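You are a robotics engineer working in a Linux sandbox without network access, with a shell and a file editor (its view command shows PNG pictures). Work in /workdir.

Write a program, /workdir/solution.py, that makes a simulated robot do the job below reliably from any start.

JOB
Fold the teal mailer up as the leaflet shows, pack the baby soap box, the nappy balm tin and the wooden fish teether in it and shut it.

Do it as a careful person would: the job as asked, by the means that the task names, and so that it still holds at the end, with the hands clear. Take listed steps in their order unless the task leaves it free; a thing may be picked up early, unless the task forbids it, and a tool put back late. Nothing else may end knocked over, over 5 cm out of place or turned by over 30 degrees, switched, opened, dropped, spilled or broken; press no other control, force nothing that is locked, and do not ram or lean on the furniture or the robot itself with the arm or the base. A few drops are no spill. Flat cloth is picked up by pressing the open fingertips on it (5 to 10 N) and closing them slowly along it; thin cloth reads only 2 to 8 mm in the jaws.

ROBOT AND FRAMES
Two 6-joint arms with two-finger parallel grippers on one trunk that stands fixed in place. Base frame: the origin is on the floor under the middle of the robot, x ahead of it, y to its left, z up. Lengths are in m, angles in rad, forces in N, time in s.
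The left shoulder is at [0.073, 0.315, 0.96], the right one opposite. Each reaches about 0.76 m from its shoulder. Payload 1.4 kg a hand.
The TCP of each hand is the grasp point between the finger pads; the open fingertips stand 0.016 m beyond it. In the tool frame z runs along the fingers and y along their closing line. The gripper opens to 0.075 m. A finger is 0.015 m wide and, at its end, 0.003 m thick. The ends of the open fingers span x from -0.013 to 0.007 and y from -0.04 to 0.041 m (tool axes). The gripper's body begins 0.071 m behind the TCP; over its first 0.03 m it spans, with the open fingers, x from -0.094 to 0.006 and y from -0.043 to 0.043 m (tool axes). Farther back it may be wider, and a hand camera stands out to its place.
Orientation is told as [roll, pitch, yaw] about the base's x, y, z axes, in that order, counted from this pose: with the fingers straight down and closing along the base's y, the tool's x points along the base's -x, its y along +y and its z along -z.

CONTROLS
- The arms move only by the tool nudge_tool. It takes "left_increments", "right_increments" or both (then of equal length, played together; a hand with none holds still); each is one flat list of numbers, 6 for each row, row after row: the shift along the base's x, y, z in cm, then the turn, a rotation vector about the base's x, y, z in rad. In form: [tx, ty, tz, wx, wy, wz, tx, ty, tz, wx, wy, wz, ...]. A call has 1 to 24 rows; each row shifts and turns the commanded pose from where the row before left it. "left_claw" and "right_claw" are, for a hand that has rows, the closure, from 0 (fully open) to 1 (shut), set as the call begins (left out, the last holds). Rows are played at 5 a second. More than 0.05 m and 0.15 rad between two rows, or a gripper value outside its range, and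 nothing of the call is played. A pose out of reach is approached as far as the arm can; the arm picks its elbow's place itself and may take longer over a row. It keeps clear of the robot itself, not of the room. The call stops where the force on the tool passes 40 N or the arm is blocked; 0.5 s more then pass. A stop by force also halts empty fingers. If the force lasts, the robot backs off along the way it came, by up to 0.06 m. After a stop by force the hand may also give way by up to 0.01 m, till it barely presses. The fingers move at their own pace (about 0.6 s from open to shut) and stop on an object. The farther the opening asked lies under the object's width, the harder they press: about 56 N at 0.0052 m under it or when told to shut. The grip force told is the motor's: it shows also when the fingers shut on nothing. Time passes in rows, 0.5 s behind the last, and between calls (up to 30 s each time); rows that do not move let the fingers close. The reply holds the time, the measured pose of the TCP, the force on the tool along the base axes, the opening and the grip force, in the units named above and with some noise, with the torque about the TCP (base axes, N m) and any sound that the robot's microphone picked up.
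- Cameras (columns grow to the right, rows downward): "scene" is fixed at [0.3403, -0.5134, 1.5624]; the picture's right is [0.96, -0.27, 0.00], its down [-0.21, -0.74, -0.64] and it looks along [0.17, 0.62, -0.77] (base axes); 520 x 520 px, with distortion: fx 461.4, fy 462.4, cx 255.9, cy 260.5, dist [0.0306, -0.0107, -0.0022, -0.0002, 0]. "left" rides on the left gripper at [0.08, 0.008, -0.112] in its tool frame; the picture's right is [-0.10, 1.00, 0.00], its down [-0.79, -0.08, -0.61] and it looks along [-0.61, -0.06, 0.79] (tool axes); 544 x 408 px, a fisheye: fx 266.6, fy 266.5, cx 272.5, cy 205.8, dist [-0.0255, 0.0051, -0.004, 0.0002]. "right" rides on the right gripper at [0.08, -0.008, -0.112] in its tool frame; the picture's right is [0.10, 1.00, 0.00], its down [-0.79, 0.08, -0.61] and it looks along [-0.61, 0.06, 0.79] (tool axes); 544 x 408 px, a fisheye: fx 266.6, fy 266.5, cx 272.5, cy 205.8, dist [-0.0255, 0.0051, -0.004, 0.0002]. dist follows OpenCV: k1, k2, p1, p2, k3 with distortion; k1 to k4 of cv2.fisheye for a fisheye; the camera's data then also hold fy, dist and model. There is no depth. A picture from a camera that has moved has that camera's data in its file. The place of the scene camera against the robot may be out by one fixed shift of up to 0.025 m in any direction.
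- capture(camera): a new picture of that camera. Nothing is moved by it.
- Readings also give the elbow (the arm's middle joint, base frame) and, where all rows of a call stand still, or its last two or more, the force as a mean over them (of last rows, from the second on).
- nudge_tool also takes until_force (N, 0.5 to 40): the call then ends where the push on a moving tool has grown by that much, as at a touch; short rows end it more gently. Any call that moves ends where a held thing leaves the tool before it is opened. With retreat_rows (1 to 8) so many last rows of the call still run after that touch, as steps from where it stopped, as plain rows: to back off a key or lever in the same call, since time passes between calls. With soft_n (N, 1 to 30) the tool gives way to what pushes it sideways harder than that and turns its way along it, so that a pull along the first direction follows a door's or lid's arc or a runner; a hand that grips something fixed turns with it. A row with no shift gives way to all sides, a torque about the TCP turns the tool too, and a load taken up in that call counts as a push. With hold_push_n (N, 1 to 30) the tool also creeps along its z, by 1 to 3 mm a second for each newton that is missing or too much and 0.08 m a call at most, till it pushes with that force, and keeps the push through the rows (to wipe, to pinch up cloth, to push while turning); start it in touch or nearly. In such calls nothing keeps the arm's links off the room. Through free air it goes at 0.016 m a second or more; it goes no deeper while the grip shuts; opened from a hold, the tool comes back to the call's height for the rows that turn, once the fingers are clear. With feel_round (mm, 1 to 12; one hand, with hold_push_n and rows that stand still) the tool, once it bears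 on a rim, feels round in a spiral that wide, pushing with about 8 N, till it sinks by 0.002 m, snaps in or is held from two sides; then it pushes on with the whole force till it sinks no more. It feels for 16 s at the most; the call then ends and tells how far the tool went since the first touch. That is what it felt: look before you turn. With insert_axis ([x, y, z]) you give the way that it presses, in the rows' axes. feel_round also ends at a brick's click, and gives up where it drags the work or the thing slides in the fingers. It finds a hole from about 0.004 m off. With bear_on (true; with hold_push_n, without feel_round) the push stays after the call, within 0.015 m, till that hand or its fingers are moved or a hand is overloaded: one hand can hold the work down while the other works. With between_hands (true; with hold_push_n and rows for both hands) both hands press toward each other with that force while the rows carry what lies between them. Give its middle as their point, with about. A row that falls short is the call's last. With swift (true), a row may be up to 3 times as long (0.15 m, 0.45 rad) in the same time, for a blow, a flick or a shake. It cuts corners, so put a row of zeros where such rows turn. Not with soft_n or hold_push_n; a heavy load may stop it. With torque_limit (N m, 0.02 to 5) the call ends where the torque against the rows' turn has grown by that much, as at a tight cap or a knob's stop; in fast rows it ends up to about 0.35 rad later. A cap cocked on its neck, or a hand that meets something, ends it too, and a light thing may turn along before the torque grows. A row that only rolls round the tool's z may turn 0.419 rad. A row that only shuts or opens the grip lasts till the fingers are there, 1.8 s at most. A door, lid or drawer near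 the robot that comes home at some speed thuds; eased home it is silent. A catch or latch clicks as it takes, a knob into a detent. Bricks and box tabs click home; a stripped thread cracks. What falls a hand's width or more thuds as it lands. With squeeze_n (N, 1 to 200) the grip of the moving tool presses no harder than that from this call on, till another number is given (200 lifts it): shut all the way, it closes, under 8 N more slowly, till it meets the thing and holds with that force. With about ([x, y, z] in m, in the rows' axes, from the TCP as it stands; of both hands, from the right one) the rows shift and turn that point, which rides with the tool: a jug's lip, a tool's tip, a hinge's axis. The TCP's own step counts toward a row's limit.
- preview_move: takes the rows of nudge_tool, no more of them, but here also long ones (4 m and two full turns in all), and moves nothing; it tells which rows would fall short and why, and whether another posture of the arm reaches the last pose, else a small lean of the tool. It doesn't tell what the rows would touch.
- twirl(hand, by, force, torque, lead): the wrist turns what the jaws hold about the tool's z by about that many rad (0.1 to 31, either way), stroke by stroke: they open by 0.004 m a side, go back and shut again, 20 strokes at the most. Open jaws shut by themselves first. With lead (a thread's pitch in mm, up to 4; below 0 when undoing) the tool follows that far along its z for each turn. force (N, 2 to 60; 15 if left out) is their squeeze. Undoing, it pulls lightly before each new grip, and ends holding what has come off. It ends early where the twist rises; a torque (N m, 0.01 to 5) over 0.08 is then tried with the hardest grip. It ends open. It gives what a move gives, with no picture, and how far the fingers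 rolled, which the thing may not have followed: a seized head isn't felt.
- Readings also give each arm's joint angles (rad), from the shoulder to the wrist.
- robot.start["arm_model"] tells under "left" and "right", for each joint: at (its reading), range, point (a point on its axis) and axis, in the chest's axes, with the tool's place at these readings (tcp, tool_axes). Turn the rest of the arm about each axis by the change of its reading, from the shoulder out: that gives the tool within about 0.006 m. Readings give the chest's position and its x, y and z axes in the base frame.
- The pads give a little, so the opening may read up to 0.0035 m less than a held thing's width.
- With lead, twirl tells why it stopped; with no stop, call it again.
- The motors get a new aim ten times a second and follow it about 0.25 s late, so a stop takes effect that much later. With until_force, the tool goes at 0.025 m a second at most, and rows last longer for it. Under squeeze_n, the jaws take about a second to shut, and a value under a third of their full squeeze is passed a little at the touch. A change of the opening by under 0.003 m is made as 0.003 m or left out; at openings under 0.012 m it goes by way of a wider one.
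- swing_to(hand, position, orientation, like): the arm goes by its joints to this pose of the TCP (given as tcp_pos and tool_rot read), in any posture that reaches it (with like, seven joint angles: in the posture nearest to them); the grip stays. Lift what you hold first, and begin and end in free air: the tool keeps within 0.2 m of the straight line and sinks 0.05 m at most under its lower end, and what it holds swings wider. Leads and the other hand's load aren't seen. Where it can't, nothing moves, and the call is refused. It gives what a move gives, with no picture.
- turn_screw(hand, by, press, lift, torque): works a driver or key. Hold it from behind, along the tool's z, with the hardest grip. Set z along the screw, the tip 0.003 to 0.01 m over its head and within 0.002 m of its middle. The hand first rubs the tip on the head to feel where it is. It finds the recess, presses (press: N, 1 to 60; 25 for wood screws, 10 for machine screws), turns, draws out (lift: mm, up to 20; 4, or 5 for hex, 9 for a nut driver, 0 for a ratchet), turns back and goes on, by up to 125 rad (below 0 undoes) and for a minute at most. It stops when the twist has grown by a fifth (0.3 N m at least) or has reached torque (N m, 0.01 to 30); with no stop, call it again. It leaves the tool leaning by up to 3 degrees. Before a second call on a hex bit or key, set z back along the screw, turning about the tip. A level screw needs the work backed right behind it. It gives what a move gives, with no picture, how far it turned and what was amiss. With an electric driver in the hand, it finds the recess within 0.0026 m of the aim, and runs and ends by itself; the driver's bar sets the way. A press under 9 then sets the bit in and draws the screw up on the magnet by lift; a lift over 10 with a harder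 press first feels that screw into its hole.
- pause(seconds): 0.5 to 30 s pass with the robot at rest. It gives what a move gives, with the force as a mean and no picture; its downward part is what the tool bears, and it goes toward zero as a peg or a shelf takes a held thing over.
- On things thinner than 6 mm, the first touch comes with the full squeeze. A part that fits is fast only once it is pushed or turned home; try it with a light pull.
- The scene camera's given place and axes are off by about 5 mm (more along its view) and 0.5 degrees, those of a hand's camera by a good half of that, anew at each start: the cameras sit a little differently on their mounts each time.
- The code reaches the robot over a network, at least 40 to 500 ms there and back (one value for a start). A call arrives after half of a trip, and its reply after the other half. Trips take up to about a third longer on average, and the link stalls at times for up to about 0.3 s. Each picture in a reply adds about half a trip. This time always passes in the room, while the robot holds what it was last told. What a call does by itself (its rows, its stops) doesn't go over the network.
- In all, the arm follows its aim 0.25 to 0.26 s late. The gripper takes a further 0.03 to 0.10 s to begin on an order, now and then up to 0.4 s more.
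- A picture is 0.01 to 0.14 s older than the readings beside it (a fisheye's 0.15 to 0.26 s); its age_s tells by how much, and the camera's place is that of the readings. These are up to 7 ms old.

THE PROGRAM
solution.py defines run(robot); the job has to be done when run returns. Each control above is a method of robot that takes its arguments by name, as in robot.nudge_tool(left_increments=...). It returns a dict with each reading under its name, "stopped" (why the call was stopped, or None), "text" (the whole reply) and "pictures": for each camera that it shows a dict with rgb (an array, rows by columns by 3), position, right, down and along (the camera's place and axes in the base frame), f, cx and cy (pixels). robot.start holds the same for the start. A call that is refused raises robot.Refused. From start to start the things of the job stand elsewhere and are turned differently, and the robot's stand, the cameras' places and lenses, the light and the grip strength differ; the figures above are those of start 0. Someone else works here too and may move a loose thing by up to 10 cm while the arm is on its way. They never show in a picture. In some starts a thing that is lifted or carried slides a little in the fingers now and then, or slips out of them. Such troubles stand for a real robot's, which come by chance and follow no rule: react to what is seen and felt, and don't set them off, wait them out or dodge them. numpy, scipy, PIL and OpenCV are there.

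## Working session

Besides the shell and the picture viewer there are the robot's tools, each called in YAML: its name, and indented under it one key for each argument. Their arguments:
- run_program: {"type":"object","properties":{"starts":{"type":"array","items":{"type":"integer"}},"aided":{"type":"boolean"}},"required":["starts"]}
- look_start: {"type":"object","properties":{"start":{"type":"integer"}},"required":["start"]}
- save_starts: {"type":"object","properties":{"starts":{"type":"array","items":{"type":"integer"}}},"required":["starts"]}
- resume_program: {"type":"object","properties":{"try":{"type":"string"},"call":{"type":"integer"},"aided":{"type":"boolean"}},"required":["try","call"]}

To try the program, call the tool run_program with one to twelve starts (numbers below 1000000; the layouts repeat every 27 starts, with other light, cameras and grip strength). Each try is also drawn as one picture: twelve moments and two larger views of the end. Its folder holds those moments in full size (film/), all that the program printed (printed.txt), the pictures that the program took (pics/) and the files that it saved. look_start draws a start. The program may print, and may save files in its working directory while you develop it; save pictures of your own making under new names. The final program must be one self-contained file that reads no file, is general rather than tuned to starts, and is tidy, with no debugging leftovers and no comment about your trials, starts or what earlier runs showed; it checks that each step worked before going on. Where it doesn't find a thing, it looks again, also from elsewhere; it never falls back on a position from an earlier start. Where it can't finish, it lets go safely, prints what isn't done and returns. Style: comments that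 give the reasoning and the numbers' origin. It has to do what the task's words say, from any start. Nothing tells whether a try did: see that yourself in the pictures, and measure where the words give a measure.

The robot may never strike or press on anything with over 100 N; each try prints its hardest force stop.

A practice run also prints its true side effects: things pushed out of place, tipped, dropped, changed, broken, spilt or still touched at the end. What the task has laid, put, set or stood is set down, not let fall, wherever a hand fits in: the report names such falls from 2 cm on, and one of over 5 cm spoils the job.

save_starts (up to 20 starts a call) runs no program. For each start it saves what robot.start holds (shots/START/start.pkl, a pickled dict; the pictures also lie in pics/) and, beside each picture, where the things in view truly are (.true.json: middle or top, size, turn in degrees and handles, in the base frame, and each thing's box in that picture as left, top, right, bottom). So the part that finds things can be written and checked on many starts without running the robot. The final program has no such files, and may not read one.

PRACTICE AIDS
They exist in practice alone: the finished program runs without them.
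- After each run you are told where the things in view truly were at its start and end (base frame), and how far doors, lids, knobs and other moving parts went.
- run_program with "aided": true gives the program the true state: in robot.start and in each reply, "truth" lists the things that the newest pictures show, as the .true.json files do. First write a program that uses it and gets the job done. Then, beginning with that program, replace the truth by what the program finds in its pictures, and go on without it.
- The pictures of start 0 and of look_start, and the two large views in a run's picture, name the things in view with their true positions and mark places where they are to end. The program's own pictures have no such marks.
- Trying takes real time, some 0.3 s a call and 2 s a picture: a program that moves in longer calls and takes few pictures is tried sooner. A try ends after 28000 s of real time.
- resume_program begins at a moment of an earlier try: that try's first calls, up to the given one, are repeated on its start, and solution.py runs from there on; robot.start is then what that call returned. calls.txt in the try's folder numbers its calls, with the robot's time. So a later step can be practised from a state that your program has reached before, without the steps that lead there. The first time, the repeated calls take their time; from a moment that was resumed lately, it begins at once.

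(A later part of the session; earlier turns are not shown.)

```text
truly, at the start (base frame, m): teal mailer middle [0.451, -0.103, 0.741], turned -77.0 degrees; baby soap box middle [0.48, 0.35, 0.749], turned 101.0 degrees; teal mailer inside top [0.455, -0.102, 0.743], turned -77.0 degrees; nappy balm tin middle [0.566, 0.63, 0.749], turned 25.0 degrees; wooden fish teether middle [0.42, -0.402, 0.749], turned -60.0 degrees; teal mailer front wall middle [0.371, -0.123, 0.741], turned to 0.0 degrees (shut 90.0, open 0.0); teal mailer left front ear middle [0.343, -0.002, 0.741], turned to -0.0 degrees (shut 90.0, open 0.0); teal mailer left outer wall middle [0.421, 0.025, 0.741], turned to -0.0 degrees (shut 90.0, open 0.0); teal mailer right front ear middle [0.401, -0.243, 0.741], turned to -0.0 degrees (shut 90.0, open 0.0); teal mailer left wall top middle [0.413, 0.057, 0.741], turned to 0.0 degrees (shut 90.0, open 0.0); teal mailer left inner wall middle [0.406, 0.088, 0.741], turned to 0.0 degrees (shut 90.0, open 0.0); teal mailer right outer wall middle [0.482, -0.232, 0.741], turned to -0.0 degrees (shut 90.0, open 0.0); teal mailer back wall middle [0.532, -0.084, 0.741], turned to -0.0 degrees (shut 90.0, open 0.0); teal mailer left back ear middle [0.502, 0.036, 0.741], turned to 0.0 degrees (shut 90.0, open 0.0); teal mailer right wall top middle [0.49, -0.264, 0.741], turned to 0.0 degrees (shut 90.0, open 0.0); teal mailer right inner wall middle [0.497, -0.295, 0.741], turned to 0.0 degrees (shut 90.0, open 0.0)
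truly, at the end (base frame, m): teal mailer middle [0.409, -0.015, 0.741], turned -88.0 degrees; baby soap box middle [0.41, 0.043, 0.752], turned 179.0 degrees; teal mailer inside top [0.413, -0.015, 0.743], turned -88.0 degrees; nappy balm tin middle [0.414, -0.073, 0.752], turned 14.0 degrees; wooden fish teether middle [0.413, -0.014, 0.752], turned 2.0 degrees; teal mailer right wall top middle [0.412, -0.115, 0.799], turned to 92.4 degrees (shut 90.0, open 0.0); teal mailer right outer wall middle [0.412, -0.118, 0.771], turned to 89.5 degrees (shut 90.0, open 0.0); teal mailer right lid wing middle [0.412, -0.107, 0.776], turned to 88.9 degrees (shut 90.0, open 0.0); teal mailer right inner wall middle [0.412, -0.111, 0.771], turned to 86.9 degrees (shut 90.0, open 0.0); teal mailer left wall top middle [0.406, 0.085, 0.799], turned to 92.9 degrees (shut 90.0, open 0.0); teal mailer left outer wall middle [0.406, 0.089, 0.771], turned to 89.5 degrees (shut 90.0, open 0.0); teal mailer left inner wall middle [0.406, 0.081, 0.771], turned to 86.3 degrees (shut 90.0, open 0.0); teal mailer left lid wing middle [0.407, 0.078, 0.776], turned to 88.9 degrees (shut 90.0, open 0.0); teal mailer lid middle [0.409, -0.015, 0.797], turned to 91.1 degrees (shut 90.0, open 0.0); teal mailer front wall middle [0.354, -0.016, 0.77], turned to 89.1 degrees (shut 90.0, open 0.0); teal mailer tuck flap middle [0.357, -0.016, 0.769], turned to 88.5 degrees (shut 90.0, open 0.0)
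truly, parts that move: teal mailer front wall turns from 90 (shut) to 0 (open) degrees: 0 at the start, 0 to 116.5 on the way, 89.1 at the end; teal mailer left front ear turns from 90 (shut) to 0 (open) degrees: -0 at the start, -0 to 160.6 on the way, 89.5 at the end; teal mailer left outer wall turns from 90 (shut) to 0 (open) degrees: -0 at the start, -0 to 90.5 on the way, 89.5 at the end; teal mailer right front ear turns from 90 (shut) to 0 (open) degrees: -0 at the start, -0 to 172 on the way, 89.5 at the end; teal mailer left wall top turns from 90 (shut) to 0 (open) degrees: 0 at the start, 0 to 97.5 on the way, 92.9 at the end; teal mailer left inner wall turns from 90 (shut) to 0 (open) degrees: 0 at the start, 0 to 110.9 on the way, 86.3 at the end; teal mailer right outer wall turns from 90 (shut) to 0 (open) degrees: -0 at the start, -0 to 90.4 on the way, 89.5 at the end; teal mailer back wall turns from 90 (shut) to 0 (open) degrees: -0 at the start, -0 to 161.6 on the way, 91.3 at the end
The mailer is folded, packed and shut.

start 125: the program ran to its end; ended at 908 s after 581 calls; force stops 0; side effects: none; picture: runs/151_start125/film.png
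truly, at the start (base frame, m): teal mailer middle [0.399, -0.028, 0.741], turned -81.0 degrees; baby soap box middle [0.524, 0.458, 0.749], turned 61.0 degrees; teal mailer inside top [0.403, -0.027, 0.743], turned -81.0 degrees; nappy balm tin middle [0.635, 0.154, 0.749], turned -74.0 degrees; wooden fish teether middle [0.39, -0.363, 0.749], turned -100.0 degrees; teal mailer left inner wall middle [0.367, 0.166, 0.741], turned to 0.0 degrees (shut 90.0, open 0.0); teal mailer left front ear middle [0.298, 0.081, 0.741], turned to -0.0 degrees (shut 90.0, open 0.0); teal mailer left wall top middle [0.372, 0.135, 0.741], turned to 0.0 degrees (shut 90.0, open 0.0); teal mailer left outer wall middle [0.377, 0.103, 0.741], turned to -0.0 degrees (shut 90.0, open 0.0); teal mailer front wall middle [0.317, -0.041, 0.741], turned to 0.0 degrees (shut 90.0, open 0.0); teal mailer right front ear middle [0.339, -0.163, 0.741], turned to -0.0 degrees (shut 90.0, open 0.0); teal mailer left back ear middle [0.459, 0.107, 0.741], turned to 0.0 degrees (shut 90.0, open 0.0); teal mailer right outer wall middle [0.421, -0.159, 0.741], turned to -0.0 degrees (shut 90.0, open 0.0); teal mailer right wall top middle [0.426, -0.191, 0.741], turned to 0.0 degrees (shut 90.0, open 0.0); teal mailer right inner wall middle [0.431, -0.222, 0.741], turned to 0.0 degrees (shut 90.0, open 0.0); teal mailer left lid wing middle [0.543, 0.111, 0.741], turned to 0.0 degrees (shut 90.0, open 0.0)
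truly, at the end (base frame, m): teal mailer middle [0.416, -0.007, 0.741], turned -91.0 degrees; baby soap box middle [0.43, 0.051, 0.752], turned -3.0 degrees; teal mailer inside top [0.42, -0.007, 0.743], turned -91.0 degrees; nappy balm tin middle [0.419, -0.065, 0.752], turned -73.0 degrees; wooden fish teether middle [0.42, -0.006, 0.752], turned -1.0 degrees; teal mailer right wall top middle [0.414, -0.107, 0.799], turned to 92.6 degrees (shut 90.0, open 0.0); teal mailer left wall top middle [0.417, 0.093, 0.799], turned to 93.2 degrees (shut 90.0, open 0.0); teal mailer right outer wall middle [0.414, -0.111, 0.771], turned to 89.5 degrees (shut 90.0, open 0.0); teal mailer right lid wing middle [0.415, -0.1, 0.776], turned to 88.9 degrees (shut 90.0, open 0.0); teal mailer right inner wall middle [0.414, -0.104, 0.771], turned to 86.7 degrees (shut 90.0, open 0.0); teal mailer left outer wall middle [0.417, 0.096, 0.771], turned to 89.5 degrees (shut 90.0, open 0.0); teal mailer left lid wing middle [0.417, 0.085, 0.776], turned to 88.9 degrees (shut 90.0, open 0.0); teal mailer left inner wall middle [0.417, 0.089, 0.771], turned to 86.0 degrees (shut 90.0, open 0.0); teal mailer lid middle [0.416, -0.007, 0.797], turned to 90.9 degrees (shut 90.0, open 0.0); teal mailer front wall middle [0.361, -0.006, 0.77], turned to 89.1 degrees (shut 90.0, open 0.0); teal mailer tuck flap middle [0.364, -0.006, 0.77], turned to 88.6 degrees (shut 90.0, open 0.0)
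truly, parts that move: teal mailer left inner wall turns from 90 (shut) to 0 (open) degrees: 0 at the start, 0 to 105.6 on the way, 86 at the end; teal mailer left front ear turns from 90 (shut) to 0 (open) degrees: -0 at the start, -0 to 159.7 on the way, 89.5 at the end; teal mailer left wall top turns from 90 (shut) to 0 (open) degrees: 0 at the start, 0 to 97.5 on the way, 93.2 at the end; teal mailer left outer wall turns from 90 (shut) to 0 (open) degrees: -0 at the start, -0.1 to 90.4 on the way, 89.5 at the end; teal mailer front wall turns from 90 (shut) to 0 (open) degrees: 0 at the start, 0 to 116.9 on the way, 89.1 at the end; teal mailer right front ear turns from 90 (shut) to 0 (open) degrees: -0 at the start, -0 to 172 on the way, 89.5 at the end; teal mailer left back ear turns from 90 (shut) to 0 (open) degrees: 0 at the start, -39.6 to 162.6 on the way, 89.5 at the end; teal mailer right outer wall turns from 90 (shut) to 0 (open) degrees: -0 at the start, -0 to 90.4 on the way, 89.5 at the end
The mailer is folded, packed and shut.
```

View /workdir/runs/151_start104/film.png

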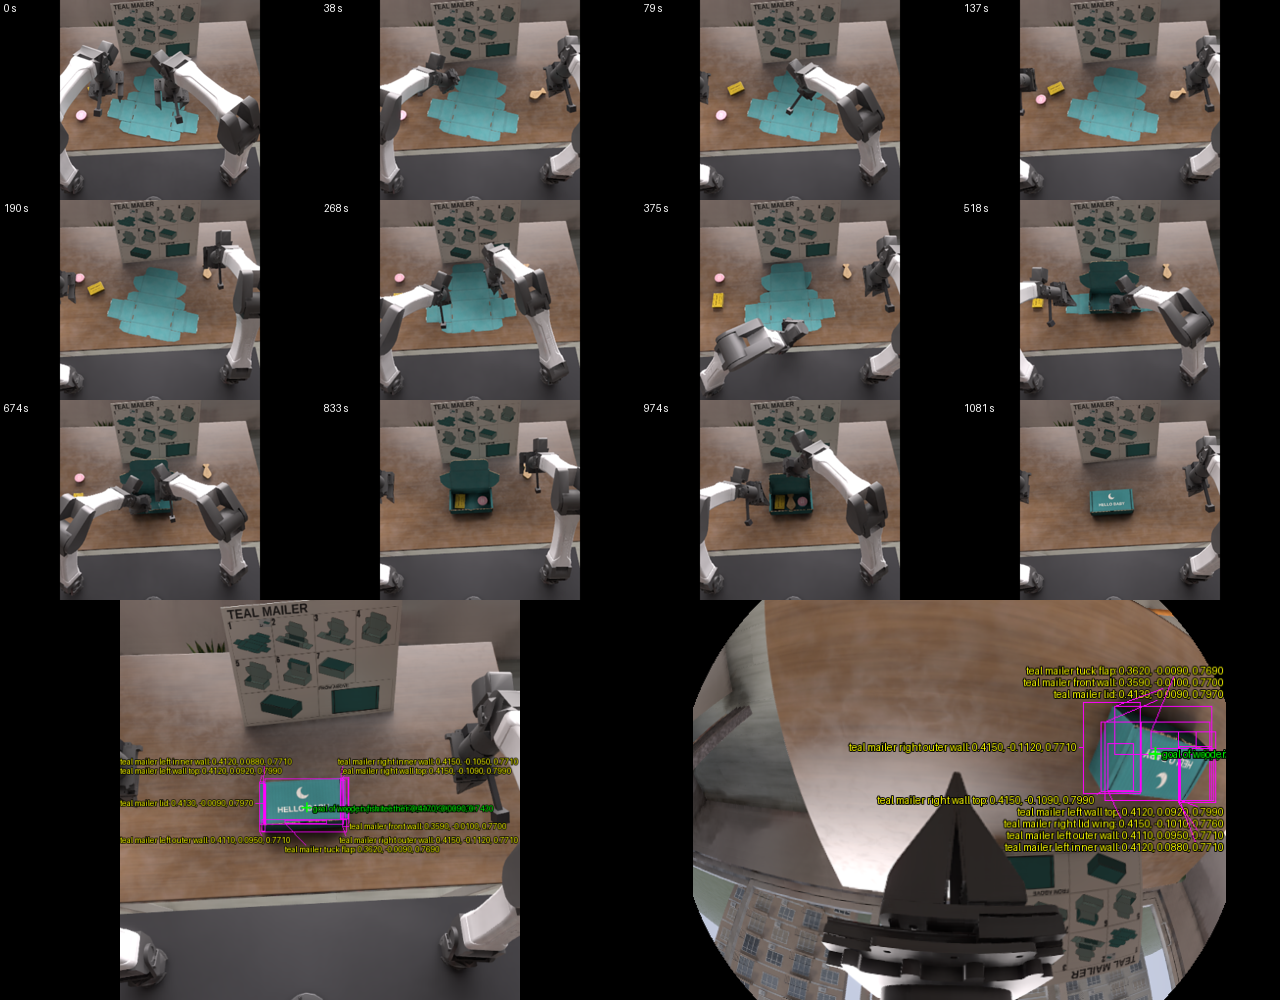

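```bash
cd /workdir && cmp solution.py runs/151_start125/solution.py && echo "solution.py = the file tried" && grep -H "trying again\|Stopped" runs/{142,143,151}_*/printed.txt | cut -c1-130; grep -l "folded, packed and shut" runs/{142,143,151}_*/printed.txt | wc -l
```

```text
solution.py = the file tried
runs/142_start86/printed.txt:pack: a move was stopped (stopped in row 5 (left hand): the held thing left the tool; the commanded p
runs/142_start91/printed.txt:lift_wing: the lid wing has not come up; trying again
runs/143_start94/printed.txt:raise_back: a move was stopped (stopped in row 1 (left hand): the force on the tool passed its limit 
runs/151_start104/printed.txt:park: a move was stopped (stopped in row 5 (left hand): the held thing left the tool; the commanded 
runs/151_start104/printed.txt:raise_back: the lid wing slipped out of the fingers; trying again
runs/151_start123/printed.txt:lift_wing: the lid wing has not come up; trying again
29
```

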